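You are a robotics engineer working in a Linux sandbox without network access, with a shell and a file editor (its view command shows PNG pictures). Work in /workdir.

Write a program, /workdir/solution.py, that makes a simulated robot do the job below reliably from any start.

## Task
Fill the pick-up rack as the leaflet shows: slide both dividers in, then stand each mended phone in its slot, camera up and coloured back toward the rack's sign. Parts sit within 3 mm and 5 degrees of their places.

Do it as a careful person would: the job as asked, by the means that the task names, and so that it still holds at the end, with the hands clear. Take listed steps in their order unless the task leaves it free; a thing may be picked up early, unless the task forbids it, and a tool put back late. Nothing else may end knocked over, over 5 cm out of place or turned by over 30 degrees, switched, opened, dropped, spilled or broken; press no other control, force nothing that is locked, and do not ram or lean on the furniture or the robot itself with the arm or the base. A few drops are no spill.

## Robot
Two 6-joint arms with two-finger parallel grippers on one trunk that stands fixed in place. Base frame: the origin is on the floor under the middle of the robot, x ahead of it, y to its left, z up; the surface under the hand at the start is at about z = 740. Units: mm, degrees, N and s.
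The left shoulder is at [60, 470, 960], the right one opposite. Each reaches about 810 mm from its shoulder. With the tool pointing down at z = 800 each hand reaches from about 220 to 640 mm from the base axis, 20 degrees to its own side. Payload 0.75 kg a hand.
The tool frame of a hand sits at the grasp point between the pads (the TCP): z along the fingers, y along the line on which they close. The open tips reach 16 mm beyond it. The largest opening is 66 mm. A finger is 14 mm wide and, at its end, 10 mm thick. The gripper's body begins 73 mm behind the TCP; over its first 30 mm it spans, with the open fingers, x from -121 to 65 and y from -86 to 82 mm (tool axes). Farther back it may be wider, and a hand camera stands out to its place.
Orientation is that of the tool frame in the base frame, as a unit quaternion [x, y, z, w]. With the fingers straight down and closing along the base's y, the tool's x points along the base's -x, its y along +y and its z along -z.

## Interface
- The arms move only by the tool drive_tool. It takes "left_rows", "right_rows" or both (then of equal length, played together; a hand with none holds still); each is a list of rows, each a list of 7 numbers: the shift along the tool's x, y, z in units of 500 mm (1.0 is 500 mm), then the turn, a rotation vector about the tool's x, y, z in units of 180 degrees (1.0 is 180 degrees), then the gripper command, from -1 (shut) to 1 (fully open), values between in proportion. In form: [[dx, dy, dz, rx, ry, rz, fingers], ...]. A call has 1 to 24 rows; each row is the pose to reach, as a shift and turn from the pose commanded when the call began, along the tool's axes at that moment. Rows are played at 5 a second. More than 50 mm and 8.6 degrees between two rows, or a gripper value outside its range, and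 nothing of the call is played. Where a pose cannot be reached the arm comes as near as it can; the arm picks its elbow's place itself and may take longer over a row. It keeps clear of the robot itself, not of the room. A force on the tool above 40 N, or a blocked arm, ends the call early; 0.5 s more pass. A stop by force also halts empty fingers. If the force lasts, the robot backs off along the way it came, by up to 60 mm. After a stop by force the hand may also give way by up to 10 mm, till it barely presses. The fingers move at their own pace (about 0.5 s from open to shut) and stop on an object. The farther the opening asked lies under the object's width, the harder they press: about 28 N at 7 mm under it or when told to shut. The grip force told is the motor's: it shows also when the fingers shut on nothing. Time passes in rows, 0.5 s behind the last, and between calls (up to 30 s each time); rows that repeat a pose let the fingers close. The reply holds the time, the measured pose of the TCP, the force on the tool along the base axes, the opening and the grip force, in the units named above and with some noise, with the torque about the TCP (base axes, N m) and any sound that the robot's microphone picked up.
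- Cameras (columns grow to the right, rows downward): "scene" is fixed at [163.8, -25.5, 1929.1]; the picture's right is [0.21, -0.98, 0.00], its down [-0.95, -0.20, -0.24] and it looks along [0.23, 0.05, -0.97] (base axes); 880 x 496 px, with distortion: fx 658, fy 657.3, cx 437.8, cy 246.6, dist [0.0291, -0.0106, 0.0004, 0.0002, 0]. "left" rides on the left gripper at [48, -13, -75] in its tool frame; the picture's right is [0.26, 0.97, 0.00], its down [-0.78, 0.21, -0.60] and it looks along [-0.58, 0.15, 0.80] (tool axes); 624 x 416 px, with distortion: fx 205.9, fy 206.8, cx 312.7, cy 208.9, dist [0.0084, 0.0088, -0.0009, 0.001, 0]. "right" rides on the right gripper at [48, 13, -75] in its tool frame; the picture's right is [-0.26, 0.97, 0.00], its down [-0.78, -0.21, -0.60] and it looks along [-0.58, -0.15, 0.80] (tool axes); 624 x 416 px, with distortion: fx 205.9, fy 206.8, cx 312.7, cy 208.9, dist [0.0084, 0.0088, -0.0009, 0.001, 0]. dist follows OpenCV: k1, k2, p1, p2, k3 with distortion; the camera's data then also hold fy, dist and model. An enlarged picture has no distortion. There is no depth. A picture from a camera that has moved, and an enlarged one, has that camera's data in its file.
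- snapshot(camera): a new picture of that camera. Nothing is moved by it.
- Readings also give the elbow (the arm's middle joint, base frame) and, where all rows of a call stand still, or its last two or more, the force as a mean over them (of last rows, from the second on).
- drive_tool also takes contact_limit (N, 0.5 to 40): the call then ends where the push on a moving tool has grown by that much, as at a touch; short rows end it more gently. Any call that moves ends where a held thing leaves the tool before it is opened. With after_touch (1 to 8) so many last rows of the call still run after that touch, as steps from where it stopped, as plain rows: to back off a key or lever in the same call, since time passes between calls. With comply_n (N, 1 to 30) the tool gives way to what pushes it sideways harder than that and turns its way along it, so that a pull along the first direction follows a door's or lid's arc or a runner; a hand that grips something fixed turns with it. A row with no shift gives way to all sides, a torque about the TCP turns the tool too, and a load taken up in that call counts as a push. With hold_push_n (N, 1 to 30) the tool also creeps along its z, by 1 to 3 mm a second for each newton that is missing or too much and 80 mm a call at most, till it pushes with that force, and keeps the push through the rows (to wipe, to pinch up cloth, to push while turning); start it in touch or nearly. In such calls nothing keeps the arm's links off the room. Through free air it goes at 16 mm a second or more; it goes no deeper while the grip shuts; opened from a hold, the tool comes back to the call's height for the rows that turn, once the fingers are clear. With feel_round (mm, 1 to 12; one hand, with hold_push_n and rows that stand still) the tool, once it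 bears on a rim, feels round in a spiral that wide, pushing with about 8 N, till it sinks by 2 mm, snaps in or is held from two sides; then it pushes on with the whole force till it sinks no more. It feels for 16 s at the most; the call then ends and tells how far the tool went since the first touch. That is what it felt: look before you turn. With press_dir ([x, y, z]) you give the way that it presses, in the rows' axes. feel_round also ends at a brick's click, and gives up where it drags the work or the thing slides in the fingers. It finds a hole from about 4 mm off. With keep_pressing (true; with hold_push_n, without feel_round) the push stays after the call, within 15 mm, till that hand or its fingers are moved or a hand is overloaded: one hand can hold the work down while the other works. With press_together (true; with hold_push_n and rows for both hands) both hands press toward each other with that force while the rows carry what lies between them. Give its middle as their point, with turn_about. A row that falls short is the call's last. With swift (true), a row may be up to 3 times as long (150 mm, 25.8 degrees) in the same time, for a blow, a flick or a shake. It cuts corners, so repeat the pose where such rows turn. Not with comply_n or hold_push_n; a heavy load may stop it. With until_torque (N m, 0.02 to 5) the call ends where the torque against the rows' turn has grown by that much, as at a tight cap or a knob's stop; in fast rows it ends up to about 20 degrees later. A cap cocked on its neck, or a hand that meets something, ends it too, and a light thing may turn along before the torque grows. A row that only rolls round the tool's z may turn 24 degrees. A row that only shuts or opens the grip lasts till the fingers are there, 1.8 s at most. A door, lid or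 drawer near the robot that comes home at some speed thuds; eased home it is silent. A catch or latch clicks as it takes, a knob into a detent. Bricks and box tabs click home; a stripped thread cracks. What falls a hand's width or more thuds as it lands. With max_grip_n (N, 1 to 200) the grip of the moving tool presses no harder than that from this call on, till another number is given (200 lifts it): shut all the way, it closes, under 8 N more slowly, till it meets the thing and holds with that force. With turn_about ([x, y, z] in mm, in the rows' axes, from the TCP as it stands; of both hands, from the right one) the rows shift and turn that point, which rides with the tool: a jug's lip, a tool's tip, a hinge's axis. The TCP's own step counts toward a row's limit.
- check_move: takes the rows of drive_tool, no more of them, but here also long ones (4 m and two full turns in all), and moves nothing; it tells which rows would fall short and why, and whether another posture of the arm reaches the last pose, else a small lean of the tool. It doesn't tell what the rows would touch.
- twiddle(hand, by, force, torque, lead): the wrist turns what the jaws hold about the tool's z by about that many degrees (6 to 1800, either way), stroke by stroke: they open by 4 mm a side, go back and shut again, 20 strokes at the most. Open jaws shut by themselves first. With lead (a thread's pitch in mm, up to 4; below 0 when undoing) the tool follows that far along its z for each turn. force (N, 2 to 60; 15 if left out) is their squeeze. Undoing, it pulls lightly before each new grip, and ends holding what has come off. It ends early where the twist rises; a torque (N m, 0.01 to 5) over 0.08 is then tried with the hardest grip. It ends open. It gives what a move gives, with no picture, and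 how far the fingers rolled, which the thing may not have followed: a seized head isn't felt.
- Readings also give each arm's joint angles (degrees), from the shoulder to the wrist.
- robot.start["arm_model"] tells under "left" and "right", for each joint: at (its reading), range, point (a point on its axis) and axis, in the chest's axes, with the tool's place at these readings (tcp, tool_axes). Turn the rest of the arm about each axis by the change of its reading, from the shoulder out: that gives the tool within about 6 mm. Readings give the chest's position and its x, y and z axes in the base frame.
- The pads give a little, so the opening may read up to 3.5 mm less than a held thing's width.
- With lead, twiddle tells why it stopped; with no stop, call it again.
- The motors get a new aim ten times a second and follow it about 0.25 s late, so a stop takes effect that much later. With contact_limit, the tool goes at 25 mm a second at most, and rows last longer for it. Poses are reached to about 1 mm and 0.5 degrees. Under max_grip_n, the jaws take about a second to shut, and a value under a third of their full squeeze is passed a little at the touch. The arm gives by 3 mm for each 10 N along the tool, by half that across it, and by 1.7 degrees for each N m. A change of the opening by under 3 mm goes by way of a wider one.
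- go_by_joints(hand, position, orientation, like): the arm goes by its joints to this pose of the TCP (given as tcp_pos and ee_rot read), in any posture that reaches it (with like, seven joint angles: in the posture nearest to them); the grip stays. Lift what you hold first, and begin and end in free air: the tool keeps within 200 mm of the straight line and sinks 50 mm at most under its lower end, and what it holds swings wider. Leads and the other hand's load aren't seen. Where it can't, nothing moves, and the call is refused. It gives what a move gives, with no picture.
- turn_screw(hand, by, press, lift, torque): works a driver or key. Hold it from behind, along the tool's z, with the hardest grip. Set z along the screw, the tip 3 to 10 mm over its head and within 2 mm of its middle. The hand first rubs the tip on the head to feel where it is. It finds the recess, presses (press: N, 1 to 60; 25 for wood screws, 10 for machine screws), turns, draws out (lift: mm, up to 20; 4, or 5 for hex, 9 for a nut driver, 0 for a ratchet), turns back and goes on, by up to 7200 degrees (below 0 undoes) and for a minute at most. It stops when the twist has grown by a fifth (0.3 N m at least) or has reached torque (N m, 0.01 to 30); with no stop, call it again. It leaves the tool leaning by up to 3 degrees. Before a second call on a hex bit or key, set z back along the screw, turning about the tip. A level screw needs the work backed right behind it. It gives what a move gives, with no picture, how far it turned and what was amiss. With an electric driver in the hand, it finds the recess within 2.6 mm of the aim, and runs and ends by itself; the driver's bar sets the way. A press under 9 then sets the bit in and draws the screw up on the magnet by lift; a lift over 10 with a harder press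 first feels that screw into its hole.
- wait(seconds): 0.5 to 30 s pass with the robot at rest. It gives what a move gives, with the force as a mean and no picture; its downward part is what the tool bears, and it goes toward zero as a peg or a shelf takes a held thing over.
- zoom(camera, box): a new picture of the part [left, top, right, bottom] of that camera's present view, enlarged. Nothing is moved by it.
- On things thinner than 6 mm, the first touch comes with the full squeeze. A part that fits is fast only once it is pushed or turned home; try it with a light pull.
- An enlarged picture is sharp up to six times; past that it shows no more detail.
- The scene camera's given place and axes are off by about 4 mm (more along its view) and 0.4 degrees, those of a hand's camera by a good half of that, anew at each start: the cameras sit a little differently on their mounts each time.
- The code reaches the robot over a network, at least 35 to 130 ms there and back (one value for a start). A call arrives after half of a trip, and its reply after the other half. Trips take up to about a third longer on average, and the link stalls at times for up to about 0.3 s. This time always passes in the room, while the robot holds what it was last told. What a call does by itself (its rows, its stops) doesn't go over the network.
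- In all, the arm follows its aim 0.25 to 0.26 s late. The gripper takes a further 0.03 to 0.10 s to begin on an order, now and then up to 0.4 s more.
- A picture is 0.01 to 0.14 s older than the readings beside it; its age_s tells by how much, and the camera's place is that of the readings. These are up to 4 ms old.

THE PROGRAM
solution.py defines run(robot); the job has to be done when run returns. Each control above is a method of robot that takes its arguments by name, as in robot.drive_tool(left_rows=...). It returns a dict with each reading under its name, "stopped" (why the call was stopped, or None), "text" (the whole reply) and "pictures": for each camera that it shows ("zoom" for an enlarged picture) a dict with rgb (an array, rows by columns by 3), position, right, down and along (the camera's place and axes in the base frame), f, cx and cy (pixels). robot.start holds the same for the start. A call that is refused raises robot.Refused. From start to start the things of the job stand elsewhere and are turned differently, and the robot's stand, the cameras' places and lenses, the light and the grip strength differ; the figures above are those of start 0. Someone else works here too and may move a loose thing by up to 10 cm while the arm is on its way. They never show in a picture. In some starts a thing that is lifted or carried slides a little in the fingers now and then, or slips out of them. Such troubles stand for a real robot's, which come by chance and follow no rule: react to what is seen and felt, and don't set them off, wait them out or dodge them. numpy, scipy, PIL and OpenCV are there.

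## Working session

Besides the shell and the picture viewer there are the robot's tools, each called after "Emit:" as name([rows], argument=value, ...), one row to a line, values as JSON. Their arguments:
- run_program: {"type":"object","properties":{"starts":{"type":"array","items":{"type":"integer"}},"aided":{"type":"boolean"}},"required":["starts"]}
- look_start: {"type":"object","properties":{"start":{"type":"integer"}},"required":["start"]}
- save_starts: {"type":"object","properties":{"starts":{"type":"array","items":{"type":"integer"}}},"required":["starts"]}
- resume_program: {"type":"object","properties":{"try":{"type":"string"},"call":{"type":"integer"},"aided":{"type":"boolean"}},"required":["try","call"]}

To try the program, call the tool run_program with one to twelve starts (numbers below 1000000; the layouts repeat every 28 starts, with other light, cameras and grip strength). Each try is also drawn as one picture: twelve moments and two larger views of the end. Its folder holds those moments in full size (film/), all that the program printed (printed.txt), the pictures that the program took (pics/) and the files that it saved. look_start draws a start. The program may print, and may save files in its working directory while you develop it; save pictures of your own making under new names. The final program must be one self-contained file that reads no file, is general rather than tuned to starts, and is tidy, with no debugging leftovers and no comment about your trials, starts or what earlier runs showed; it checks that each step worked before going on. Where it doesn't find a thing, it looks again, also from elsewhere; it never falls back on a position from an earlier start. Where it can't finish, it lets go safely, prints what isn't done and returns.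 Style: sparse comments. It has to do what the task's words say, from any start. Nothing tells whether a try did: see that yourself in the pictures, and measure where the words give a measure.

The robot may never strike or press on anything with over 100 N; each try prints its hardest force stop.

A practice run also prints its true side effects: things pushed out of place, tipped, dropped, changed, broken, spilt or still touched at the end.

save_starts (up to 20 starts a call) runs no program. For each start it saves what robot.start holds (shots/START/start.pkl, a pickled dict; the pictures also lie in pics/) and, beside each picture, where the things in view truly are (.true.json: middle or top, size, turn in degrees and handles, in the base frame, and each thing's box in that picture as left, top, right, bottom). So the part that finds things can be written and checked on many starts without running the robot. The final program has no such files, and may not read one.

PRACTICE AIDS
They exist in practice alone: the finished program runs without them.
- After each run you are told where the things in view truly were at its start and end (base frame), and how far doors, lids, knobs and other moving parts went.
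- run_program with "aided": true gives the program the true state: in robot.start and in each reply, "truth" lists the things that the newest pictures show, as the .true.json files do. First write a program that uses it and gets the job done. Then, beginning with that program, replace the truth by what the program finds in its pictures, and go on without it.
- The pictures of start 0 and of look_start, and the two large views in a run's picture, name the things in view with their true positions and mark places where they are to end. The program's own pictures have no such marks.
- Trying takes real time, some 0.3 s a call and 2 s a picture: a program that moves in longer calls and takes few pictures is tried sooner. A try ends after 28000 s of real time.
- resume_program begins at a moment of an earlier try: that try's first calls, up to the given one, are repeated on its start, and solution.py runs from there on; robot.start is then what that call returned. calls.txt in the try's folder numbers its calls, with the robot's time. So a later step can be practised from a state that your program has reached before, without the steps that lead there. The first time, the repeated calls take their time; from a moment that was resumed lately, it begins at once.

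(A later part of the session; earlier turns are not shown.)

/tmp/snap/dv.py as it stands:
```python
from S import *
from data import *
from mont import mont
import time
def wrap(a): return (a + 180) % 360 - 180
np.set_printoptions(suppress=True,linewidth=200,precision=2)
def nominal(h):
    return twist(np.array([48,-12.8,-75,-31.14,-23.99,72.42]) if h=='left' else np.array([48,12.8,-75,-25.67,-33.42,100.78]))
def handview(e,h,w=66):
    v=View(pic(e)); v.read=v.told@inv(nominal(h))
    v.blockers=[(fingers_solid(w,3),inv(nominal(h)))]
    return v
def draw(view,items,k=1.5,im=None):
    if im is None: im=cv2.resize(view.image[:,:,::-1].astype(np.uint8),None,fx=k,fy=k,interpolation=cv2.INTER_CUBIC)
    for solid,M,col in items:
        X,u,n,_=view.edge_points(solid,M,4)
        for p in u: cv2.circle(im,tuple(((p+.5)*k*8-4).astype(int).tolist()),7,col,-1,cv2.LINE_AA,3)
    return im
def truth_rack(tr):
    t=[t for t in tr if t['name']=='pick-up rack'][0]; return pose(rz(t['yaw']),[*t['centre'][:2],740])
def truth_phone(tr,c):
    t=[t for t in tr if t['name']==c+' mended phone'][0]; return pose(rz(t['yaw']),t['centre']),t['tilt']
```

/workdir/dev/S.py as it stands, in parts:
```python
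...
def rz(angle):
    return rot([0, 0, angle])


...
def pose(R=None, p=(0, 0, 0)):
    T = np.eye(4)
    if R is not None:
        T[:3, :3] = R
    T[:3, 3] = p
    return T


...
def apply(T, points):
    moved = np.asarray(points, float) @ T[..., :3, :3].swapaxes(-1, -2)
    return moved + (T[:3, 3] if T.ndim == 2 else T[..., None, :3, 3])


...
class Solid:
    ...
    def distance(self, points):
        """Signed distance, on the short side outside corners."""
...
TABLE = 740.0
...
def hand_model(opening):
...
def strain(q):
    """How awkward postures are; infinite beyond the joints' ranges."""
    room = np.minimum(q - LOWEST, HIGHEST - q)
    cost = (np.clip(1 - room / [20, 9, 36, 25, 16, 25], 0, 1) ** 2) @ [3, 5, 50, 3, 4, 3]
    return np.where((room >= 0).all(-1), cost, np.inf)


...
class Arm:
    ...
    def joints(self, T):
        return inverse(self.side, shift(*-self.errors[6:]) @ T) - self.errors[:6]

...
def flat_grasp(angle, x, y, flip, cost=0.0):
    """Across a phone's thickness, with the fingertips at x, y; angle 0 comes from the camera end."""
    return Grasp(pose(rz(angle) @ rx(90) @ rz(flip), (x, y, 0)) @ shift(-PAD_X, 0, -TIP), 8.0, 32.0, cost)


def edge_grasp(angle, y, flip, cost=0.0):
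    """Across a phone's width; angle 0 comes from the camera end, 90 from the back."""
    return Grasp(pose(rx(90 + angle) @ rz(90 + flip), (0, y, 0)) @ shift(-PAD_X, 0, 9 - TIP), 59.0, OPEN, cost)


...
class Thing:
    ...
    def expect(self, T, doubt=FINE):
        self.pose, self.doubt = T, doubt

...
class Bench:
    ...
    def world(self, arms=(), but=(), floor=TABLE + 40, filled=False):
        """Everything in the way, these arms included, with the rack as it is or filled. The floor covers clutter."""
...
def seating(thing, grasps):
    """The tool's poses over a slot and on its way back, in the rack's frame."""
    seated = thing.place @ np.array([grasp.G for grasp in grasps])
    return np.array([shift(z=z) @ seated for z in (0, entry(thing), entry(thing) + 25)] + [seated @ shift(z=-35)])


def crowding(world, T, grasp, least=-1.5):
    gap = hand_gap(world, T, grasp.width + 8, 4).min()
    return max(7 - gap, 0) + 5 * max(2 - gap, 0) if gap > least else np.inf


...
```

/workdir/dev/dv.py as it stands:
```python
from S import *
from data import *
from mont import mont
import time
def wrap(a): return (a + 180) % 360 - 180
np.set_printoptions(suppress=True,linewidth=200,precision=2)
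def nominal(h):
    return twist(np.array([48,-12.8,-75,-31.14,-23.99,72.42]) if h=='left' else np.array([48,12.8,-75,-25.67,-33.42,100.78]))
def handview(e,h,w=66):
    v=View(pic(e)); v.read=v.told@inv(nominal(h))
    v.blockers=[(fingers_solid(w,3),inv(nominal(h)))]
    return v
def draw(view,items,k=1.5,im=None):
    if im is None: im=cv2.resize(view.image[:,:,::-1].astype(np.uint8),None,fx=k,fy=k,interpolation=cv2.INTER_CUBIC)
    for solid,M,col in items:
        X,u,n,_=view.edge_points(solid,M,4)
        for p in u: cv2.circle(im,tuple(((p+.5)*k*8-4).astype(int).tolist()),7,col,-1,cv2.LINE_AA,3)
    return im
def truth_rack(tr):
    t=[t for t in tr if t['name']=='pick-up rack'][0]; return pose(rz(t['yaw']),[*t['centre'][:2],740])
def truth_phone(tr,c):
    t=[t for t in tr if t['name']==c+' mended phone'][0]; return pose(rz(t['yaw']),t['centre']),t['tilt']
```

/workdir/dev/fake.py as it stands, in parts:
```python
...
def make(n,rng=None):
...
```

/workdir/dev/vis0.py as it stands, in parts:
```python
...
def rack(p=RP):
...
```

```bash
cd /workdir/dev; cat > t134.py <<'E'
from fake import *
j,r=make(23); b=j.bench; p=b.phones[8]
b.rack.pose=pose(rz(84),(596,-269,740))
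for t in b.dividers+b.phones[:6]: t.seat=t.place; t.expect(b.rack.pose@t.place)
w=b.world(but=[p],floor=TABLE)
fam=[(('flat',a,x,y,f),flat_grasp(a,x,y,f)) for a in range(20,61,5) for x in (-10,-15,-20) for y in (47,51,54) for f in (0,180)]
fam+=[(('edge',a,y,f),edge_grasp(a,y,f)) for a in range(-40,-14,5) for y in (46,50,54,57) for f in (0,180)]
G=[g for n,g in fam]; T=b.rack.pose@seating(p,G); q=j.right.joints(T); s=strain(q).max(0)
rows=[]
for k in np.flatnonzero(np.isfinite(s)):
    h=hand_model(round(G[k].width+8))
    gf=w.distance(apply(T[:,k],h.fingers)).min(); D=w.distance(apply(T[:,k],h.body)); gb=D.min()-4
    i=np.unravel_index(D.argmin(),D.shape)
    rows.append((s[k]+crowding(w,T[:,k],G[k],-5),fam[k][0],round(s[k]),round(gf,1),round(gb,1),i[0],h.body[i[1]].round()))
for r in sorted(rows,key=lambda r:r[0])[:40]: print(round(r[0],1),*r[1:])
E
python3 t134.py
```

```text
36.6 ('edge', -30, 54, 0) 11 -1.4 0.2 0 [-38.   0. -73.]
37.2 ('edge', -40, 50, 180) 0 -1.4 -3.3 0 [ 50. -29. -69.]
37.3 ('edge', -40, 54, 180) 1 -1.4 -3.3 0 [ 50. -29. -69.]
37.4 ('edge', -30, 57, 0) 12 -1.4 3.2 0 [-38.   0. -73.]
37.5 ('edge', -40, 57, 180) 1 -1.4 -3.3 0 [ 50. -29. -69.]
41.7 ('edge', -35, 57, 0) 3 -1.4 -3.6 0 [-38.   0. -73.]
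47.7 ('edge', -30, 46, 0) 9 -1.4 -3.5 0 [-38.   0. -73.]
48.6 ('edge', -30, 50, 0) 10 -1.4 -3.5 0 [-38.   0. -73.]
50.8 ('edge', -30, 57, 180) 19 1.1 -2.5 0 [ 50. -29. -69.]
50.8 ('flat', 40, -20, 54, 180) 46 3.6 2.0 0 [ 27.  36. -46.]
51.9 ('edge', -25, 57, 0) 37 0.3 7.8 0 [-27. -34. -46.]
54.2 ('edge', -25, 46, 0) 29 -1.4 1.0 0 [-38.   0. -73.]
56.7 ('edge', -25, 50, 0) 31 -1.4 2.6 0 [-27. -34. -46.]
59.5 ('flat', 45, -20, 54, 0) 22 0.5 -3.5 0 [-27. -36. -46.]
59.6 ('edge', -25, 54, 0) 34 -1.4 4.8 0 [-27. -34. -46.]
61.8 ('flat', 45, -20, 54, 180) 26 0.9 -3.1 0 [ 27.  36. -46.]
61.9 ('flat', 45, -15, 54, 0) 24 0.5 -3.5 0 [-27. -36. -46.]
62.7 ('flat', 45, -20, 51, 180) 25 0.5 -3.5 0 [ 27.  36. -46.]
64.6 ('flat', 45, -10, 54, 0) 27 0.5 -3.5 0 [-27. -36. -46.]
64.7 ('flat', 45, -15, 54, 180) 29 0.9 -3.1 0 [ 27.  36. -46.]
65.5 ('flat', 45, -15, 51, 180) 27 0.5 -3.5 0 [ 27.  36. -46.]
65.7 ('flat', 40, -20, 51, 180) 43 3.0 -1.0 0 [ 27.  36. -46.]
68.2 ('flat', 45, -10, 54, 180) 32 0.9 -3.1 0 [ 27.  36. -46.]
68.3 ('flat', 40, -20, 54, 0) 37 1.5 -2.5 0 [-27. -36. -46.]
68.7 ('flat', 45, -10, 51, 180) 31 0.5 -3.5 0 [ 27.  36. -46.]
70.4 ('flat', 40, -20, 47, 0) 32 0.5 -3.6 0 [-22. -82. -73.]
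72.0 ('flat', 40, -15, 51, 180) 49 3.0 -1.0 0 [ 27.  36. -46.]
72.5 ('flat', 40, -20, 51, 0) 34 0.5 -3.5 0 [-27. -36. -46.]
73.0 ('flat', 40, -15, 54, 0) 41 1.5 -2.5 0 [-27. -36. -46.]
74.3 ('flat', 40, -15, 47, 0) 36 0.5 -3.6 0 [-22. -82. -73.]
74.8 ('edge', -25, 46, 180) 46 -2.0 -1.4 0 [ 50. -29. -69.]
76.8 ('flat', 40, -15, 51, 0) 39 0.5 -3.5 0 [-27. -36. -46.]
77.6 ('flat', 40, -20, 47, 180) 40 0.5 -3.5 0 [ 27.  36. -46.]
78.9 ('flat', 40, -10, 54, 0) 47 1.5 -2.5 0 [-27. -36. -46.]
79.1 ('flat', 40, -10, 47, 0) 41 0.5 -3.6 0 [-22. -82. -73.]
82.2 ('flat', 40, -10, 51, 0) 44 0.5 -3.5 0 [-27. -36. -46.]
83.1 ('flat', 40, -15, 47, 180) 45 0.5 -3.5 0 [ 27.  36. -46.]
inf ('flat', 45, -10, 47, 0) 24 0.5 -5.5 0 [-22. -82. -73.]
inf ('flat', 45, -10, 47, 180) 29 0.5 -5.5 0 [ 22.  82. -73.]
inf ('flat', 45, -10, 51, 0) 25 0.5 -5.5 0 [-22. -82. -73.]
```

```bash
cd /workdir; ls | head -30; ls dev/*.png 2>/dev/null | head; ls /tmp/*.png 2>/dev/null | grep -i -E 'leaf|lf' | head; grep -n -i leaflet -r shots/0/pics/*.true.json | cut -c1-200 | head -3; python3 - <<'E'
import json
for t in json.load(open('/workdir/shots/0/pics/000_scene.true.json'))['things']: print({k:t[k] for k in t if k in('name','centre','box','yaw')})
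E
```

```text
dev
pics
runs
shots
solution.py
start0
{'name': 'pick-up rack', 'centre': [576.0, -218.0, 788.0], 'yaw': 83.0, 'box': [504, 149, 661, 258]}
{'name': 'rack divider', 'centre': [350.0, -47.0, 796.0], 'yaw': -76.0, 'box': [465, 266, 471, 334]}
{'name': 'rack divider', 'centre': [360.0, -85.0, 796.0], 'yaw': -76.0, 'box': [487, 265, 494, 333]}
{'name': 'white mended phone', 'centre': [344.0, 251.0, 755.0], 'yaw': -89.0, 'box': [282, 239, 328, 310]}
{'name': 'blue mended phone', 'centre': [592.0, 277.0, 755.0], 'yaw': 87.0, 'box': [301, 114, 348, 180]}
{'name': 'orange mended phone', 'centre': [341.0, 71.0, 755.0], 'yaw': -90.0, 'box': [379, 260, 424, 332]}
{'name': 'green mended phone', 'centre': [591.0, 97.0, 755.0], 'yaw': -92.0, 'box': [395, 132, 439, 199]}
{'name': 'pink mended phone', 'centre': [295.0, 369.0, 754.0], 'yaw': 180.0, 'box': [200, 266, 271, 308]}
{'name': 'black mended phone', 'centre': [679.0, 368.0, 751.0], 'yaw': -83.0, 'box': [270, 68, 311, 127]}
{'name': 'red mended phone', 'centre': [342.0, 161.0, 755.0], 'yaw': 90.0, 'box': [330, 249, 376, 321]}
{'name': 'yellow mended phone', 'centre': [592.0, 187.0, 755.0], 'yaw': -92.0, 'box': [347, 123, 393, 189]}
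{'name': 'purple mended phone', 'centre': [591.0, 7.0, 755.0], 'yaw': -88.0, 'box': [443, 142, 483, 208]}
{'name': 'mailer right front ear', 'centre': [317.0, 755.0, 741.0], 'box': [18, 217, 56, 250]}
{'name': 'mailer right wall top', 'centre': [405.0, 708.0, 741.0], 'box': [66, 168, 88, 222]}
{'name': 'mailer right outer wall', 'centre': [405.0, 744.0, 741.0], 'box': [32, 160, 86, 223]}
{'name': 'mailer right inner wall', 'centre': [405.0, 673.0, 741.0], 'box': [69, 169, 121, 227]}
```

```bash
cd /workdir; ls pics | head -40; ls /tmp/*.png /tmp/*.jpg 2>/dev/null | head -40
```

```text
a.png
b.png
m.png
m0.png
m12.png
m4.png
m8.png
/tmp/d_021_start38.png
/tmp/d_021_start40.png
/tmp/d_shot140.png
/tmp/d_shot170.png
/tmp/d_shot174.png
/tmp/d_shot177.png
/tmp/d_shot32.png
/tmp/d_shot38.png
/tmp/d_shot39.png
/tmp/d_shot90.png
```

View /workdir/shots/0/pics/000_scene.png

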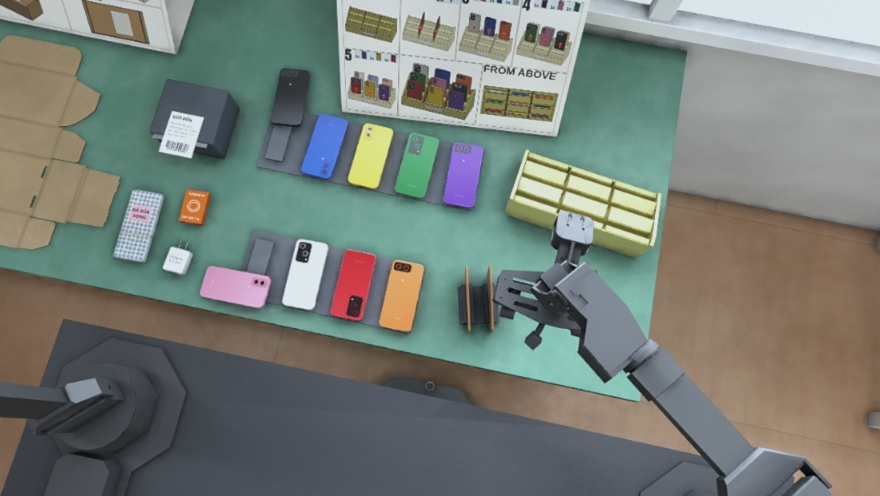

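```bash
cd /workdir/dev; grep -n -E '^ > (place|insert|draw)' ../runs/032_start23/dbg.txt | cut -c1-120 | tail -12; n=$(grep -n -E '^ > insert purple' ../runs/032_start23/dbg.txt | tail -1 | cut -d: -f1); sed -n "$n,+28p" ../runs/032_start23/dbg.txt | cut -c1-220; cat dbg.py | head -60
```

```text
484: > insert 380 t 492.9 blue phone
591: > insert 443 t 585.8 white phone
644: > draw_rack_near 467 t 624.9
676: > insert 494 t 664.7 black phone
812: > insert 564 t 765.3 pink phone
966: > insert 644 t 883.6 green phone
1090: > draw_rack_near 681 t 942.1
1160: > insert 743 t 1037.7 purple phone
1214: > insert 795 t 1116.0 purple phone
1340: > insert 865 t 1216.6 yellow phone
1477: > insert 926 t 1313.0 red phone
1579: > draw_rack_near 972 t 1374.9


# ================================================================ development only
import pickle, time, sys, traceback
def wrap(a): return (a + 180) % 360 - 180
np.set_printoptions(suppress=True, linewidth=200, precision=1)
DBG = SimpleNamespace(truth={}, log=[], n=0, calls=0, robot=None, t0=time.time(), last=None, save=True, job=None, rest={}, held=lambda: [a.load.colour + ' mended phone' for a in (DBG.job.arms if DBG.job else []) if a.load])
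def _truth(thing, T=None):
    T = thing.pose if T is None else T
    if thing.solid is RACK: t = DBG.truth.get('pick-up rack'); z = 740
    elif thing.solid is PHONE: t = DBG.truth.get(thing.colour + ' mended phone'); z = t and t[0]['centre'][2]
    else: t = DBG.truth.get('rack divider')
    if not t or T is None: return ''
    mid = apply(T, [0, 0, 48.5 if thing.solid is RACK else 52 if thing.solid is DIVIDER else 0])
    t = min(t, key=lambda a: np.linalg.norm(mid - a['centre']))
    return 'err %s yaw %.1f (tilt %.0f/%.0f)' % (mid - t['centre'], wrap(heading(T) - t['yaw']), np.degrees(np.arccos(min(1, abs(T[2, 2])))), t['tilt'])
class Spy:
    def __init__(s, r): s.r = r; s.start = r.start; s.Refused = r.Refused; s.take(r.start)
    def take(s, reply):
        new = {}
        for t in reply.get('truth') or []: new.setdefault(t['name'], []).append(t)
        for k, v in new.items():
            old = DBG.rest.setdefault(k, v)
            if k != 'rack divider' and 'mailer' not in k and k not in DBG.held() and np.linalg.norm(np.subtract(old[0]['centre'], v[0]['centre'])) + abs(wrap(old[0]['yaw'] - v[0]['yaw'])) * (v[0]['tilt'] < 45) > 3.5:
                print('  MOVED c%d' % DBG.calls, k, old[0]['centre'], old[0]['yaw'], '->', v[0]['centre'], v[0]['yaw'], 'tilt', v[0]['tilt']); DBG.rest[k] = v
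            elif k in DBG.held(): DBG.rest[k] = v
        DBG.truth.update(new)
        if 'right_tcp_pos' in reply: DBG.last = reply
        return reply
    def __getattr__(s, name):
        def call(**k):
            DBG.calls += 1
            r = s.take(getattr(s.r, name)(**k))
            if r.get('stopped'): print('  STOPPED', DBG.calls, r['stopped'])
            if name == 'drive_tool':
                DBG.log.append(dict(call=DBG.calls, args=k, reply={a: b for a, b in r.items() if a != 'pictures'}))
                if 'ound' in r['text'] or 'short' in r['text']: print('  TEXT', DBG.calls, [l for l in r['text'].split('\n') if 'ound' in l or 'short' in l])
            return r
        return call
def _draw(view, items, name):
    im = np.ascontiguousarray(np.clip(view.image[:, :, ::-1], 0, 255).astype(np.uint8))
    for solid, M, col in items:
        for p in view.edge_points(solid, M, 6)[1]: cv2.circle(im, tuple((p * 8).astype(int).tolist()), 7, col, -1, cv2.LINE_AA, 3)
    cv2.imwrite(name, im, [cv2.IMWRITE_JPEG_QUALITY, 88])
def _wrapfit(f, rack):
    def g(view, *a):
        fit = f(view, *a); solid, guess = (RACK, a[0]) if rack else a[:2]
        DBG.n += 1
        DBG.fit = 'f%03d' % DBG.n
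        if DBG.save:
            _draw(view, [(solid, guess, (255, 0, 0)), (solid, fit.M, (0, 0, 255))], 'f%03d_c%03d.jpg' % (DBG.n, DBG.calls))
        kind = 'R' if rack else 'P' if solid is PHONE else 'D' if solid is DIVIDER else solid.corners
        DBG.log.append(dict(call=DBG.calls, n=DBG.n, kind=kind, args=a if rack else a[1:], fit=tuple(fit), T=view.T, told=view.told, q=view.q, camera=view.camera,
                            gain=view.gain, f=view.f, c=view.c, blockers=[('R' if s is RACK else s.corners, M) for s, M in view.blockers]))
        return fit
    return g
fit_outline, fit_rack = _wrapfit(fit_outline, False), _wrapfit(fit_rack, True)
_vi = View.__init__
def _vinit(s, picture, gain=np.float32(1)): _vi(s, picture, gain); s.gain = gain
View.__init__ = _vinitsed: -e expression #1, char 1: unknown command: ','
```

```bash
cd /workdir/dev; sed -n 95,298p p6_control.py
```

```text
def split_legs(path, extra):
    return np.vstack([path[:1]] + [np.linspace(a, b, int(n) + 2)[1:] for a, b, n in zip(path, path[1:], extra)])


def subdivide(path, step):
    return split_legs(path, abs(np.diff(path, axis=0)).max(1) / step)


class Calibration:
    """Joint zeros, base shifts and the scene camera's mount, fitted to each arm's sightings of one thing."""

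    PARTS = {"left": np.arange(9), "right": np.arange(9, 18), "scene": np.arange(18, 24)}
    PRIOR = np.array(([1, 0.5, 0.5, 3, 2, 3, 3, 3, 3] * 2) + [4, 4, 6, 0.4, 0.4, 0.4]) ** -2.0

    def __init__(self, arms):
        self.arms, self.values, self.marks = arms, np.zeros(24), {}
        self.covariance = np.diag(1 / self.PRIOR)

    def camera(self, view, values=None):
        values = self.values[None, self.PARTS[view.camera]] if values is None else values
        if view.camera == "scene":
            return view.told @ np.array([twist(v) for v in values])
        return self.arms[view.camera].tool(view.q, values) @ self.arms[view.camera].lens

    def slopes(self, view, before, after):
        """The twist of before @ camera @ after, and how it changes with the camera's values."""
        part = self.PARTS[view.camera]
        trials = self.values[part] + np.vstack([0 * part, 0.01 * np.eye(len(part))])
        r = untwist(before @ self.camera(view, trials) @ after)
        return r[0], (r[1:] - r[0]).T / 0.01

    def doubt(self, view):
        """Root of the spread of a camera's pose, in its own frame."""
        J, part = self.slopes(view, inv(view.T), np.eye(4))[1], self.PARTS[view.camera]
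        rest = [0.1, 0.01] if view.camera == "scene" else [1.0, 0.4]
        return np.linalg.cholesky(J @ self.covariance[np.ix_(part, part)] @ J.T + np.diag(np.repeat(rest, 3) ** 2))

    def begin(self, arm, thing, view, fit):
        self.values[self.PARTS[arm.side]] = 0
        self.marks[arm.side] = SimpleNamespace(pose=view.T @ fit.M, level=thing.solid is RACK, sightings=[])
        self.add(arm, view, fit)

    def add(self, arm, view, fit):
        mark, far = self.marks[arm.side], view.camera == "scene"
        own = [0.2] * 3 + [0.05] * 3 if mark.level else [0.3] * 3 + ([4, 4, 0.3] if far else [0.7, 1.2, 0.2])
        ray = pose(rot(np.degrees(np.cross([0, 0, 1], unit(fit.M[:3, 3])))))
        seen = [0.5, 0.5, 6 if mark.level else 15, 0.03, 0.03, 0.03] if far else [0.8] * 3 + [0.2] * 3
        root = spread((inv(fit.M) @ ray, seen), (np.eye(4), own))
        mark.sightings.append((view, fit.M, inv(root @ root.T + 4 * inv(fit.information + 1e-3 * np.eye(6)))))
        self.solve()
        view.T = self.camera(view)[0]

    def solve(self):
        marks = list(self.marks.values())
        for tolerance in 1e4, 300, 40, 20, 20:
            H = np.diag(np.r_[self.PRIOR, np.zeros(6 * len(marks))])
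            pull = np.r_[-self.PRIOR * self.values, np.zeros(6 * len(marks))]
            for k, mark in enumerate(marks):
                own = np.arange(24 + 6 * k, 30 + 6 * k)
                if mark.level:
                    H[own[2:5], own[2:5]] += 30
                    pull[own[2:5]] += 30 * untwist(inv(mark.pose) @ levelled(mark.pose))[2:5]
                for view, M, weight in mark.sightings:
                    r, J = self.slopes(view, inv(mark.pose), M)
                    J, index = np.c_[J, -np.eye(6)], np.r_[self.PARTS[view.camera], own]
                    weight = weight / (1 + r @ weight @ r / tolerance)
                    H[np.ix_(index, index)] += J.T @ weight @ J
                    pull[index] -= J.T @ weight @ r
            step = np.linalg.solve(H, pull)
            self.values += step[:24]
            for mark, d in zip(marks, step[24:].reshape(-1, 6)):
                mark.pose = mark.pose @ twist(d)
        self.covariance = inv(H)[:24, :24]
        for side, arm in self.arms.items():
            arm.errors = self.values[self.PARTS[side]]


class Rig:
    """The robot's arms and cameras."""

    def __init__(self, robot):
        self.robot = robot
        self.arms = {side: Arm(side, robot.start) for side in SIDES}
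        self.left, self.right = self.arms.values()
        self.calibration = Calibration(self.arms)
        self.cameras = {name: View(picture) for name, picture in robot.start["pictures"].items()}
        self.gain = np.float32(1)

    def send(self, arm, aims):
        """Plays commands as rows; True if they were stopped."""
        path = np.vstack([arm.aim, aims])
        aims = split_legs(path, row_lengths(arm.side, path) / 1.03)[1:]
        return any(self.play(arm, chunk) for chunk in np.array_split(aims, (len(aims) - 1) // 22 + 1))

    def play(self, arm, aims):
        base = inv(forward(arm.side, arm.aim))
        fingers = float(np.clip(2 * arm.opening / OPEN - 1, -1, 1))
        rows = [[*(untwist(base @ T) / ([500] * 3 + [180] * 3)).tolist(), fingers] for T in forward(arm.side, aims)]
        try:
            reply = self.robot.drive_tool(**{arm.side + "_rows": rows})
        except self.robot.Refused as refusal:
            raise Trouble(f"a move was refused: {refusal}")
        for each in self.arms.values():
            each.take(reply)
        arm.aim = aims[-1].copy()
        if reply["stopped"]:
            self.anchor(arm)
        if arm.load and not arm.holds(arm.grasp):
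            self.feel_load(arm)
        return reply["stopped"]

    def feel_load(self, arm):
        """An odd opening is read again once the fingers are at rest: a load that slides may still be held."""
        arm.take(self.robot.wait(seconds=1))
        thing = arm.load
        if arm.width < 1.2:
            arm.load = None
            raise Trouble(f"the {thing.name} has left the {arm.side} hand")
        if not arm.holds(arm.grasp):
            arm.grasp, arm.askew = arm.grasp._replace(width=arm.width + 0.8), 2
            raise Trouble(f"the {thing.name} has twisted in the {arm.side} hand")

    def anchor(self, arm):
        """Rows count from the commanded pose, which is unknown at first and after a stop. This sets it anew."""
        arm.aim = arm.at_ease(0)
        T = forward(arm.side, arm.aim)
        try:
            arm.take(self.robot.go_by_joints(hand=arm.side, position=T[:3, 3].tolist(), like=arm.told_angles,
                                             orientation=Rotation.from_matrix(T[:3, :3]).as_quat().tolist()))
        except self.robot.Refused:
            arm.aim = arm.q.copy()

    def drive(self, arm, path, speed=1.0, free=True):
        """Follows joint angles, easing in and out; True if it was stopped."""
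        before = arm.q.copy()
        fine = subdivide(np.vstack([arm.q, path]), 0.4)
        aims, way = arm.aims(fine[1:])
        done = np.cumsum(row_lengths(arm.side, fine))
        asked = np.cumsum(row_lengths(arm.side, np.vstack([arm.aim, aims])))
        picks, i = [], -1
        while i < len(aims) - 1:
            at, led = (done[i], asked[i]) if picks else (0, 0)
            step = min(speed, 0.35 + 0.8 * at, 0.12 + 0.55 * (done[-1] - at))
            i = max(i + 1, min(np.searchsorted(done, at + step), np.searchsorted(asked, led + 1)) - 1)
            picks.append(i)
        stopped = self.send(arm, aims[picks])
        if free and not stopped:
            arm.learn_lag(before, way)
        return stopped

    def line(self, arm, T, speed=0.5, free=True):
        """A straight move; free says that nothing is touched on the way."""
        for attempt in range(5):
            start = arm.tool()
            count = int(max(np.divide(apart(start, T), (5, 2)))) + 1
            path = arm.joints(np.array([between(start, T, (k + 1) / count) for k in range(count)]))
            if (path < LOWEST - [5, 5, 10, 5, 9, 5]).any() or (path > HIGHEST + [5, 4, 8, 5, 4, 5]).any() or \
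                    abs(np.diff(path, axis=0, prepend=arm.q[None])).max() > 40:
                raise Trouble(f"the {arm.side} arm cannot get there in a straight line")
            if not self.drive(arm, path, speed, free):
                break
            if attempt == 4 or not arm.stretched():
                raise Trouble(f"the {arm.side} hand has met something")
        if free and start[2, 3] - T[2, 3] > 8:
            arm.drags = arm.drags[-5:] + [arm.upward_force]

    def settle(self, arm, T, miss, run_up=None, speed=0.4, free=True, tries=6):
        """Goes to a pose till miss() is under 1. Friction is most alike if it comes from run_up each time."""
        for attempt in range(tries):
            if miss() < 1 + 0.12 * attempt:
                return True
            if run_up is not None and attempt in (2, 4):
                self.line(arm, run_up, speed, free)
            self.line(arm, T, speed, free)
        return miss() < 2

    def grip(self, arm, opening, ease=False):
        if opening != arm.opening:
            arm.opening = opening
            for _ in range(3):
                if not self.send(arm, np.array([arm.at_ease(0.3) if ease else arm.aim] * 2)):
                    break

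    def zoom(self, camera, points, margin=12):
        """An enlarged picture of these points."""
        full, arm = self.cameras[camera], self.arms.get(camera)
        if arm:
            full.T = arm.tool() @ arm.mount
        u = np.clip(full.project(points), 0, full.size)
        middle = (u.max(0) + u.min(0)) / 2
        half = np.maximum((u.max(0) - u.min(0)) / 2 + margin, full.size / 12)
        corners = np.r_[np.maximum(middle - half, 0), np.minimum(middle + half, full.size)]
        try:
            picture = self.robot.zoom(camera=camera, box=[int(c) for c in corners])["pictures"]["zoom"]
        except self.robot.Refused as refusal:
            raise Trouble(f"a picture was refused: {refusal}")
        view = View(picture, np.float32(1) if arm else self.gain)
        view.camera = camera
        if arm:
            view.q = arm.q
            view.blockers = [(fingers_solid(arm.width, 0.6), inv(arm.lens))]
        view.T = self.calibration.camera(view)[0]
        return view
```

```bash
cd /workdir/dev; sed -n '1090,1100p;1158,1260p' ../runs/032_start23/dbg.txt | cut -c1-190
```

```text
 > draw_rack_near 681 t 942.1
 > pick 681 t 942.1 purple phone
    go c682-684 right at [486.9 -30.7 810.2] q [ 57.  51.  71. -59.  49. 100.] off [ 0.3 -0.6  0.9  0.2 -0.4 -0.2] w 65.6
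  f541 c685 right purple phone q 0.88 n 120 col 0.6 plain 0.99 end 3.72 d [ 0.3  1.2  0.8 -0.   1.3  0. ] err [ 2.8  1.  -1.2] yaw -0.1 (tilt 1/0)
    line c686 right off [-1.9 -1.   0.5  0.2 -0.1 -0.2] F [-12.6 -16.3   6.7] w 65.6
  f542 c687 right purple phone q 0.87 n 117 col 0.9 plain 0.99 end 3.83 d [-0.1 -0.   0.1  0.1 -0.  -0.1] err [ 2.8  1.1 -1.1] yaw -0.2 (tilt 1/0)
    line c688 right off [-0.6 -0.2  0.1 -0.  -0.1 -0. ] F [-12.4 -16.9   7.5] w 65.6
    line c689 right off [-1.2  0.4  1.  -0.  -0.2  0.1] F [-15.1 -17.8   7.5] w 65.6
    line c690 right off [ 0.3  0.5 -0.1  0.  -0.1  0. ] F [-15.7 -19.2   7.9] w 65.6
    grip c691 right 0 w 58.5 23.0
  HOLD right wide  tip [ -0.  -24.9  -3.1] dir [-0.   7.3 -6.8] q [ 52.  62.  59. -58.  45.  96.]
  f564 c743 right purple phone q 0.82 n 98 col 0.2 d [ 1.1 -0.  -2.3  0.1  0.4  1.4] err [ 1.6  2.9 -2.2] yaw 0.0 (tilt 65/115)
  f565 c743 right purple phone q 0.82 n 98 col 0.2 d [ 1.  -0.1 -2.2  0.1  0.3  1.3] err [ 1.6  3.  -2.2] yaw -0.0 (tilt 65/115)
 > insert 743 t 1037.7 purple phone
    go c743-744 left at [ 289.8  699.8 1030. ] q [ 46.  -6. 102.  -3.  83.   2.] off [-2.   1.8  2.2 -0.5  0.3 -0.1] w 32.0
    go c744-746 right at [ 627.7 -177.9  945.2] q [  30.   58.   21.   -9.   85. -155.] off [0.7 0.6 2.  0.2 0.  0.3] w 58.8
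  f566 c747 right purple phone q 0.80 n 99 col 0.1 d [ 1.2  0.6 -1.9  0.4  0.7  1.3] err [ 1.   2.8 -1.3] yaw -0.1 (tilt 90/90)
  f567 c747 right purple phone q 0.81 n 99 col 0.1 d [ 1.2  0.9 -1.9  0.4  0.7  1.3] err [ 1.1  2.7 -1. ] yaw -0.1 (tilt 90/90)
  f568 c748 right rack q 0.78 n 425 d [-0.  -1.6  1.3 -0.2 -0.1 -0.1] err [2.5 2.4 1.8] yaw -0.2 (tilt 0/0)
 > hand_over 748 t 1051.1 right
  STOPPED 749 stopped in row 3 (right hand): the force on the tool passed its limit at 40 N (the readings are from after the stop); the commanded pose is now the measured one
  STOPPED 751 stopped in row 3 (right hand): the force on the tool passed its limit at 40 N (the readings are from after the stop); the commanded pose is now the measured one
  STOPPED 753 stopped in row 3 (right hand): the force on the tool passed its limit at 40 N (the readings are from after the stop); the commanded pose is now the measured one
  STOPPED 755 stopped in row 2 (right hand): the force on the tool passed its limit at 40 N (the readings are from after the stop); the commanded pose is now the measured one
  STOPPED 757 stopped in row 3 (right hand): the force on the tool passed its limit at 40 N (the readings are from after the stop); the commanded pose is now the measured one
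Trying again: the right arm was stopped on its way.
 > recover 758 t 1063.4
  STOPPED 759 stopped in row 8 (right hand): the force on the tool passed its limit at 40 N (the readings are from after the stop); the commanded pose is now the measured one
    go c758-761 right at [312.4  10.  972.8] q [  62.   35.   55.    0.   85. -152.] off [-0.2 -0.3  0.1  0.1  0.  -0.1] w 58.9
  f569 c763 scene rack q 0.86 n 683 d [-0.   1.4  2.2 -0.1  0.1  0.1] err [1.  2.5 2.7] yaw -0.2 (tilt 0/0)
  f570 c764 scene red phone q 0.93 n 138 col 0.2 plain 0.99 end 3.73 d [ 0.  -0.2 -2.5 -0.5  0.8 -0. ] err [ 1.9  3.2 -4.5] yaw -0.6 (tilt 1/0)
  f571 c765 scene yellow phone q 0.92 n 152 col 0.4 plain 1.00 end 3.14 d [-0.1  0.2 -0.9  0.  -0.  -0. ] err [ 2.5  3.  -2.9] yaw -0.1 (tilt 0/0)
 > hand_over 765 t 1069.8 right
    go c765-767 right at [439.2  99.2 942.2] q [ 44.  48.  62.  78.  45. -99.] off [ 2.9  0.8  1.7 -0.3  0.3  0. ] w 58.4
  f573 c768 right purple phone q 0.74 n 94 col 0.5 d [-0.3 -1.7 -2.6  1.5  0.8  1.6] err [-0.5 -0.6 -1.9] yaw -1.5 (tilt 3/178)
  f574 c768 right purple phone q 0.77 n 97 col 0.5 d [ 0.6 -6.3 -3.5  0.9  0.4  0.8] err [ 0.1  4.1 -1.2] yaw -0.7 (tilt 3/178)
    go c768-769 left at [436.4 260.7 931.7] q [ -1.  33. 114. -96.  91.  62.] off [ 0.   2.5 -0.4  0.6  0.6 -1.1] w 32.0
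  f575 c770 left purple phone q 0.89 n 62 col 0.4 d [ 5.   0.2 -3.6 -0.9 -0.3 -1.7] err [ 3.3 -0.6  0.9] yaw 0.2 (tilt 3/178)
    line c771 left off [-0.6  1.5 -0.7  0.5  0.1 -0.6] F [ 11.8   1.1 -10.1] w 32.0
  f576 c772 left purple phone q 0.88 n 63 col 0.5 d [-0.4 -1.4 -0.5 -0.1 -0.1  0.2] err [2.8 0.8 1.3] yaw -0.0 (tilt 3/178)
    line c773 left off [-1.9 -0.9 -0.6  0.3 -0.1  0.2] F [-2.3  1.1 -9.5] w 32.0
    line c774 left off [-1.9 -1.  -1.   0.1  0.1 -0.2] F [-2.9  2.9 -9.4] w 32.0
    line c775 left off [-0.9 -1.7 -1.4  0.4 -0.   0.1] F [-10.    4.3   5.7] w 32.0
    grip c776 left 0 w 8.2 22.7
  HOLD left flat  tip [  0.9 -23.4   0. ] dir [ 0. 10. -0.] q [ -11.   33.  113. -107.   84.   62.]
    grip c777 right 66.0 w 66.2 0.1
    line c778 right off [-1.3 -1.5  0.1  0.2 -0.1 -0.4] F [17.1 15.8 -5.1] w 66.2
  f577 c779 left purple phone q 0.84 n 59 col 1.1 d [ 1.3 -1.5 -0.1 -0.5  0.   0.2] err [4.  1.3 0.6] yaw 0.7 (tilt 4/177)
  f578 c779 left purple phone q 0.86 n 56 col 1.2 d [ 0.5 -5.1 -1.  -0.3  0.4  0.1] err [3.1 4.9 1.3] yaw 0.8 (tilt 4/177)
 > hand_over 779 t 1091.3 left
    go c779-781 right at [ 289.8 -699.8 1030. ] q [-46.  -6. 102.   1.  84.  -3.] off [-0.9 -0.3 -2.9  0.2 -0.5 -0.3] w 66.2
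    go c781-782 left at [460.8 169.5 926. ] q [-13.  35. 102. -98.  78.  50.] off [-0.9 -0.9 -0.4  0.2 -0.1 -0.3] w 8.2
  f579 c783 left purple phone q 0.84 n 60 col 0.9 d [ 1.3 -1.4 -0.  -0.6 -0.   0.3] err [3.7 0.9 0.1] yaw -0.1 (tilt 5/174)
  f580 c783 left purple phone q 0.84 n 56 col 0.9 d [ 0.5 -4.9 -0.7 -0.3  0.   0. ] err [3.1 4.4 1.1] yaw 0.1 (tilt 5/174)
    go c783-785 right at [450.1  12.6 942.1] q [  36.   37.   87.  102.   49. -126.] off [-0.3 -0.7 -0.4  0.1 -0.   0. ] w 66.2
  f581 c786 right purple phone q 0.91 n 53 col 0.3 d [-2.4 -0.6  1.6  0.6 -0.3  0.1] err [ 0.4  2.8 -0.4] yaw -0.2 (tilt 6/174)
    line c787 right off [-0.3  1.1  0.7  0.1 -0.1  0.4] F [-12.3 -11.8   4.8] w 66.2
  f582 c788 right purple phone q 0.90 n 52 col 0.3 d [-0.4 -0.1  0.2  0.6 -0.1 -0. ] err [-0.   3.  -0.6] yaw -0.1 (tilt 6/174)
    line c789 right off [-0.8  1.3 -0.9  0.1  0.1  0.2] F [-13.9 -14.4   4.6] w 66.2
    line c790 right off [-0.8  0.4 -1.2  0.1 -0.   0. ] F [-14.  -14.5   4.3] w 66.2
    line c791 right off [ 0.2  0.1 -0.7  0.2  0.   0.1] F [-15.3 -15.4   3.7] w 66.2
    grip c792 right 0 w 58.4 23.2
  HOLD right wide final tip [-0.  38.2  3. ] dir [ 0.  -9.4  3.4] q [  42.   48.   72.  104.   44. -122.]
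    grip c793 left 32.0 w 32.2 0.0
    line c794 left off [-0.9 -0.4 -1.8  0.5 -0.2 -0.2] F [13.4 -1.9 -8.5] w 32.2
  f583 c795 right purple phone q 0.78 n 97 col 0.5 d [ 0.9  0.3 -0.   0.1  0.5  1.2] err [ 0.4  3.6 -1. ] yaw -0.4 (tilt 6/174)
  f584 c795 right purple phone q 0.78 n 97 col 0.5 d [0.6 0.3 0.  0.1 0.3 0.8] err [ 0.1  3.7 -1.1] yaw -0.0 (tilt 6/174)
 > insert 795 t 1116.0 purple phone
    go c795-796 left at [ 289.8  699.8 1030. ] q [ 46.  -6. 103.  -3.  82.   3.] off [-3.2  1.   4.1 -0.1 -0.4  0.4] w 32.2
    go c796-798 right at [ 624.4 -178.   945.8] q [  30.   55.   26.   -9.   83. -155.] off [ 0.2  0.2  0.5  0.1  0.1 -0.1] w 58.4
  f585 c799 right purple phone q 0.82 n 96 col 0.0 d [0.6 0.4 0.1 0.1 0.3 0.6] err [1.9 3.5 0.5] yaw -0.3 (tilt 90/90)
  f586 c799 right purple phone q 0.81 n 96 col 0.0 d [0.6 0.6 0.2 0.1 0.3 0.6] err [2.  3.5 0.7] yaw -0.3 (tilt 90/90)
  f587 c800 right rack q 0.78 n 432 d [ 0.4 -2.   1.3 -0.2 -0.2  0. ] err [2.9 2.8 1.8] yaw -0.1 (tilt 0/0)
  STOPPED 801 stopped in row 2 (right hand): the force on the tool passed its limit at 40 N (the readings are from after the stop); the commanded pose is now the measured one
    line c803 right off [ 1.2 -0.3 -1.8  0.   0.   0.1] F [32.3 18.4  2.7] w 58.4 foot [ 0.4 -0.5 66.4]
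    line c804 right off [-4.3  0.8  7.  -0.5 -0.9 -0.2] F [25.4 14.5  2.9] w 58.4 foot [-1.9  3.4 40.1]
    line c805 right off [-3.9  0.5  5.9 -0.4 -0.8 -0.3] F [25.1 15.1  1.6] w 58.4 foot [-1.4  3.3 33.4]
    line c806 right off [-3.1  1.9  8.3 -0.5 -0.5 -0.5] F [15.   8.3 15.3] w 58.4 foot [-3.3  1.1 -2.9]
 > seat 806 t 1134.9 purple phone
  f588 c807 right purple phone q 0.82 n 74 col 0.2 d [ 1.   0.4 -0.7  1.   0.5  1. ] err [ 1.   2.8 -1.7] yaw 0.4 (tilt 89/91)
  f589 c807 right purple phone q 0.83 n 74 col 0.2 d [ 0.9  0.5 -0.7  1.   0.5  1. ] err [ 1.   2.7 -1.6] yaw 0.4 (tilt 89/91)
  f590 c808 right rack q 0.78 n 319 d [-0.7  0.8 -0.4 -0.   0.1 -0. ] err [2.1 2.2 0.1] yaw -0.2 (tilt 0/0)
    line c809 right off [-2.5  1.4  5.7 -0.4 -0.8  0.1] F [25.7 14.   1.4] w 58.4 foot [-2.2  1.9 -1.2]
    line c810 right off [-2.4  0.3  4.5 -0.3 -0.7  0.1] F [24.1 13.1  1.6] w 58.4 foot [-1.   2.  -0.1]
    line c811 right off [-3.1  0.   7.6 -0.6 -0.7 -0.5] F [-0.8 -0.8 -6.1] w 58.4 foot [-1.6  1.5  7.8]
    line c812 right off [-2.1 -1.4  2.9 -0.1 -0.7 -0.5] F [19.1 10.2  1.3] w 58.4 foot [0.8 2.3 1.4]
    line c813 right off [-2.9 -1.2  3.8 -0.1 -0.8 -0.5] F [19.4 11.5  0.8] w 58.4 foot [0.6 2.9 0.3]
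    line c814 right off [-4.  -0.4  8.  -0.5 -0.8 -0.4] F [15.6  9.4 -3.8] w 58.4 foot [-0.9  2.5  7. ]
    line c815 right off [-2.2 -0.9  3.8 -0.2 -0.5 -0.4] F [20.1 11.5  0.5] w 58.4 foot [0.3 1.8 0.6]
    line c816 right off [ 1.2 -1.5 -2.   0.2  0.1 -0.3] F [24.6 14.3  7.1] w 58.4 foot [ 1.6 -0.6 -0.3]
  f591 c817 right purple phone q 0.83 n 78 col 0.2 d [ 1.   0.4 -0.7  1.   0.5  1.1] err [ 1.   3.1 -1.3] yaw 0.1 (tilt 90/90)
  f592 c817 right purple phone q 0.83 n 78 col 0.1 d [ 1.   0.5 -0.7  1.   0.5  1. ] err [ 1.   3.1 -1.2] yaw 0.1 (tilt 90/90)
  f593 c818 right rack q 0.79 n 310 d [-0.   0.   0.  -0.   0.1 -0. ] err [2.1 2.3 0.5] yaw -0.2 (tilt 0/0)
    line c819 right off [ 1.3 -1.  -1.1 -0.1 -0.1  0.1] F [-17.9 -11.6  -4.6] w 58.4 foot [ 1.  -0.6  6.5]
    line c820 right off [ 2.3 -0.5 -3.  -0.1  0.2  0.1] F [11.9  5.9  3. ] w 58.4 foot [ 0.5 -1.5  1.1]
  f594 c821 right purple phone q 0.84 n 97 col 0.1 d [ 1.   0.4 -0.8  1.   0.5  1.1] err [ 1.8  2.2 -1.6] yaw -0.2 (tilt 90/90)
  f595 c821 right purple phone q 0.84 n 95 col 0.1 d [ 1.   0.6 -0.8  1.   0.5  1.1] err [ 1.8  2.2 -1.4] yaw -0.2 (tilt 90/90)
  f596 c822 right rack q 0.81 n 305 d [-0.8 -0.1  0.1 -0.   0.1 -0. ] err [2.2 1.6 0.6] yaw -0.2 (tilt 0/0)
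    grip c823 right 66.0 w 66.0 0.1
    line c824 right off [-7.8 -1.1 15.4 -0.5 -1.7 -0.3] F [28.8 16.7 -1.6] w 66.0
 > review 824 t 1149.2 purple phone
    go c824-825 right at [ 562.2 -277.  1007.8] q [  21.   30.   59.   -0.   81. -147.] off [-3.3 -0.7 15.3 -1.6 -1.5 -0.1] w 66.0
  FRONT 0 [-37.    6.3 235.7]
  f597 c826 right rack q 0.71 n 461 d [-0.7 -0.2 -0.4 -0.2  0.   0.1] err [2.2 0.9 0.1] yaw -0.1 (tilt 0/0)
  f598 c826 right white phone q 0.76 n 84 col 0.6 d [ 1.5 -0.   0.6 -0.   0.9 -0. ] err [1.4 1.8 0. ] yaw -0.2 (tilt 90/90)
  f599 c826 right white phone q 0.64 n 96 col 0.6 d [ 2.7  0.  -5.9 -2.7  0.8 -0. ] err [-1.1  2.9  0.3] yaw -0.3 (tilt 88/90)
  f600 c826 right white phone q 0.75 n 82 col 0.6 d [ 1.8 -0.   5.2  4.2  0.7  0. ] err [2.1 2.2 0.2] yaw -0.4 (tilt 89/90)
  CHECK white phone [ 2.2 -0.6 -0. ] 2.3 mm 0.9 deg TRUE [ 1.3 -1.  -0.5] tilt 90
  f601 c826 right blue phone q 0.79 n 59 col 0.2 d [ 0.1 -0.   0.7  0.  -0.1 -0. ] err [ 1.5  1.2 -0. ] yaw 0.8 (tilt 90/90)
  f602 c826 right blue phone q 0.41 n 71 col 0.3 d [ 0.1  0.  -4.6 -1.6 -0.2  0. ] err [0.2 1.1 0.2] yaw 0.6 (tilt 87/90)
  f603 c826 right blue phone q 0.81 n 58 col 0.2 d [-0.3 -0.   5.6  4.1 -0.  -0.1] err [2.5 0.9 0.2] yaw 0.9 (tilt 89/90)
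  CHECK blue phone [-0.8 -0.7 -0. ] 1.1 mm 0.1 deg TRUE [-1.  -1.2 -0.5] tilt 90
  f604 c826 right orange phone q 0.87 n 34 col 0.2 d [-1.3 -0.   0.4  0.  -0.1  0. ] err [ 2.  -0.6 -0. ] yaw 0.8 (tilt 90/90)
  f605 c826 right orange phone q 0.83 n 43 col 0.3 d [ 0.4  0.  -4.2 -4.  -0.4  0. ] err [1.3 1.  0.1] yaw 0.5 (tilt 89/90)
```

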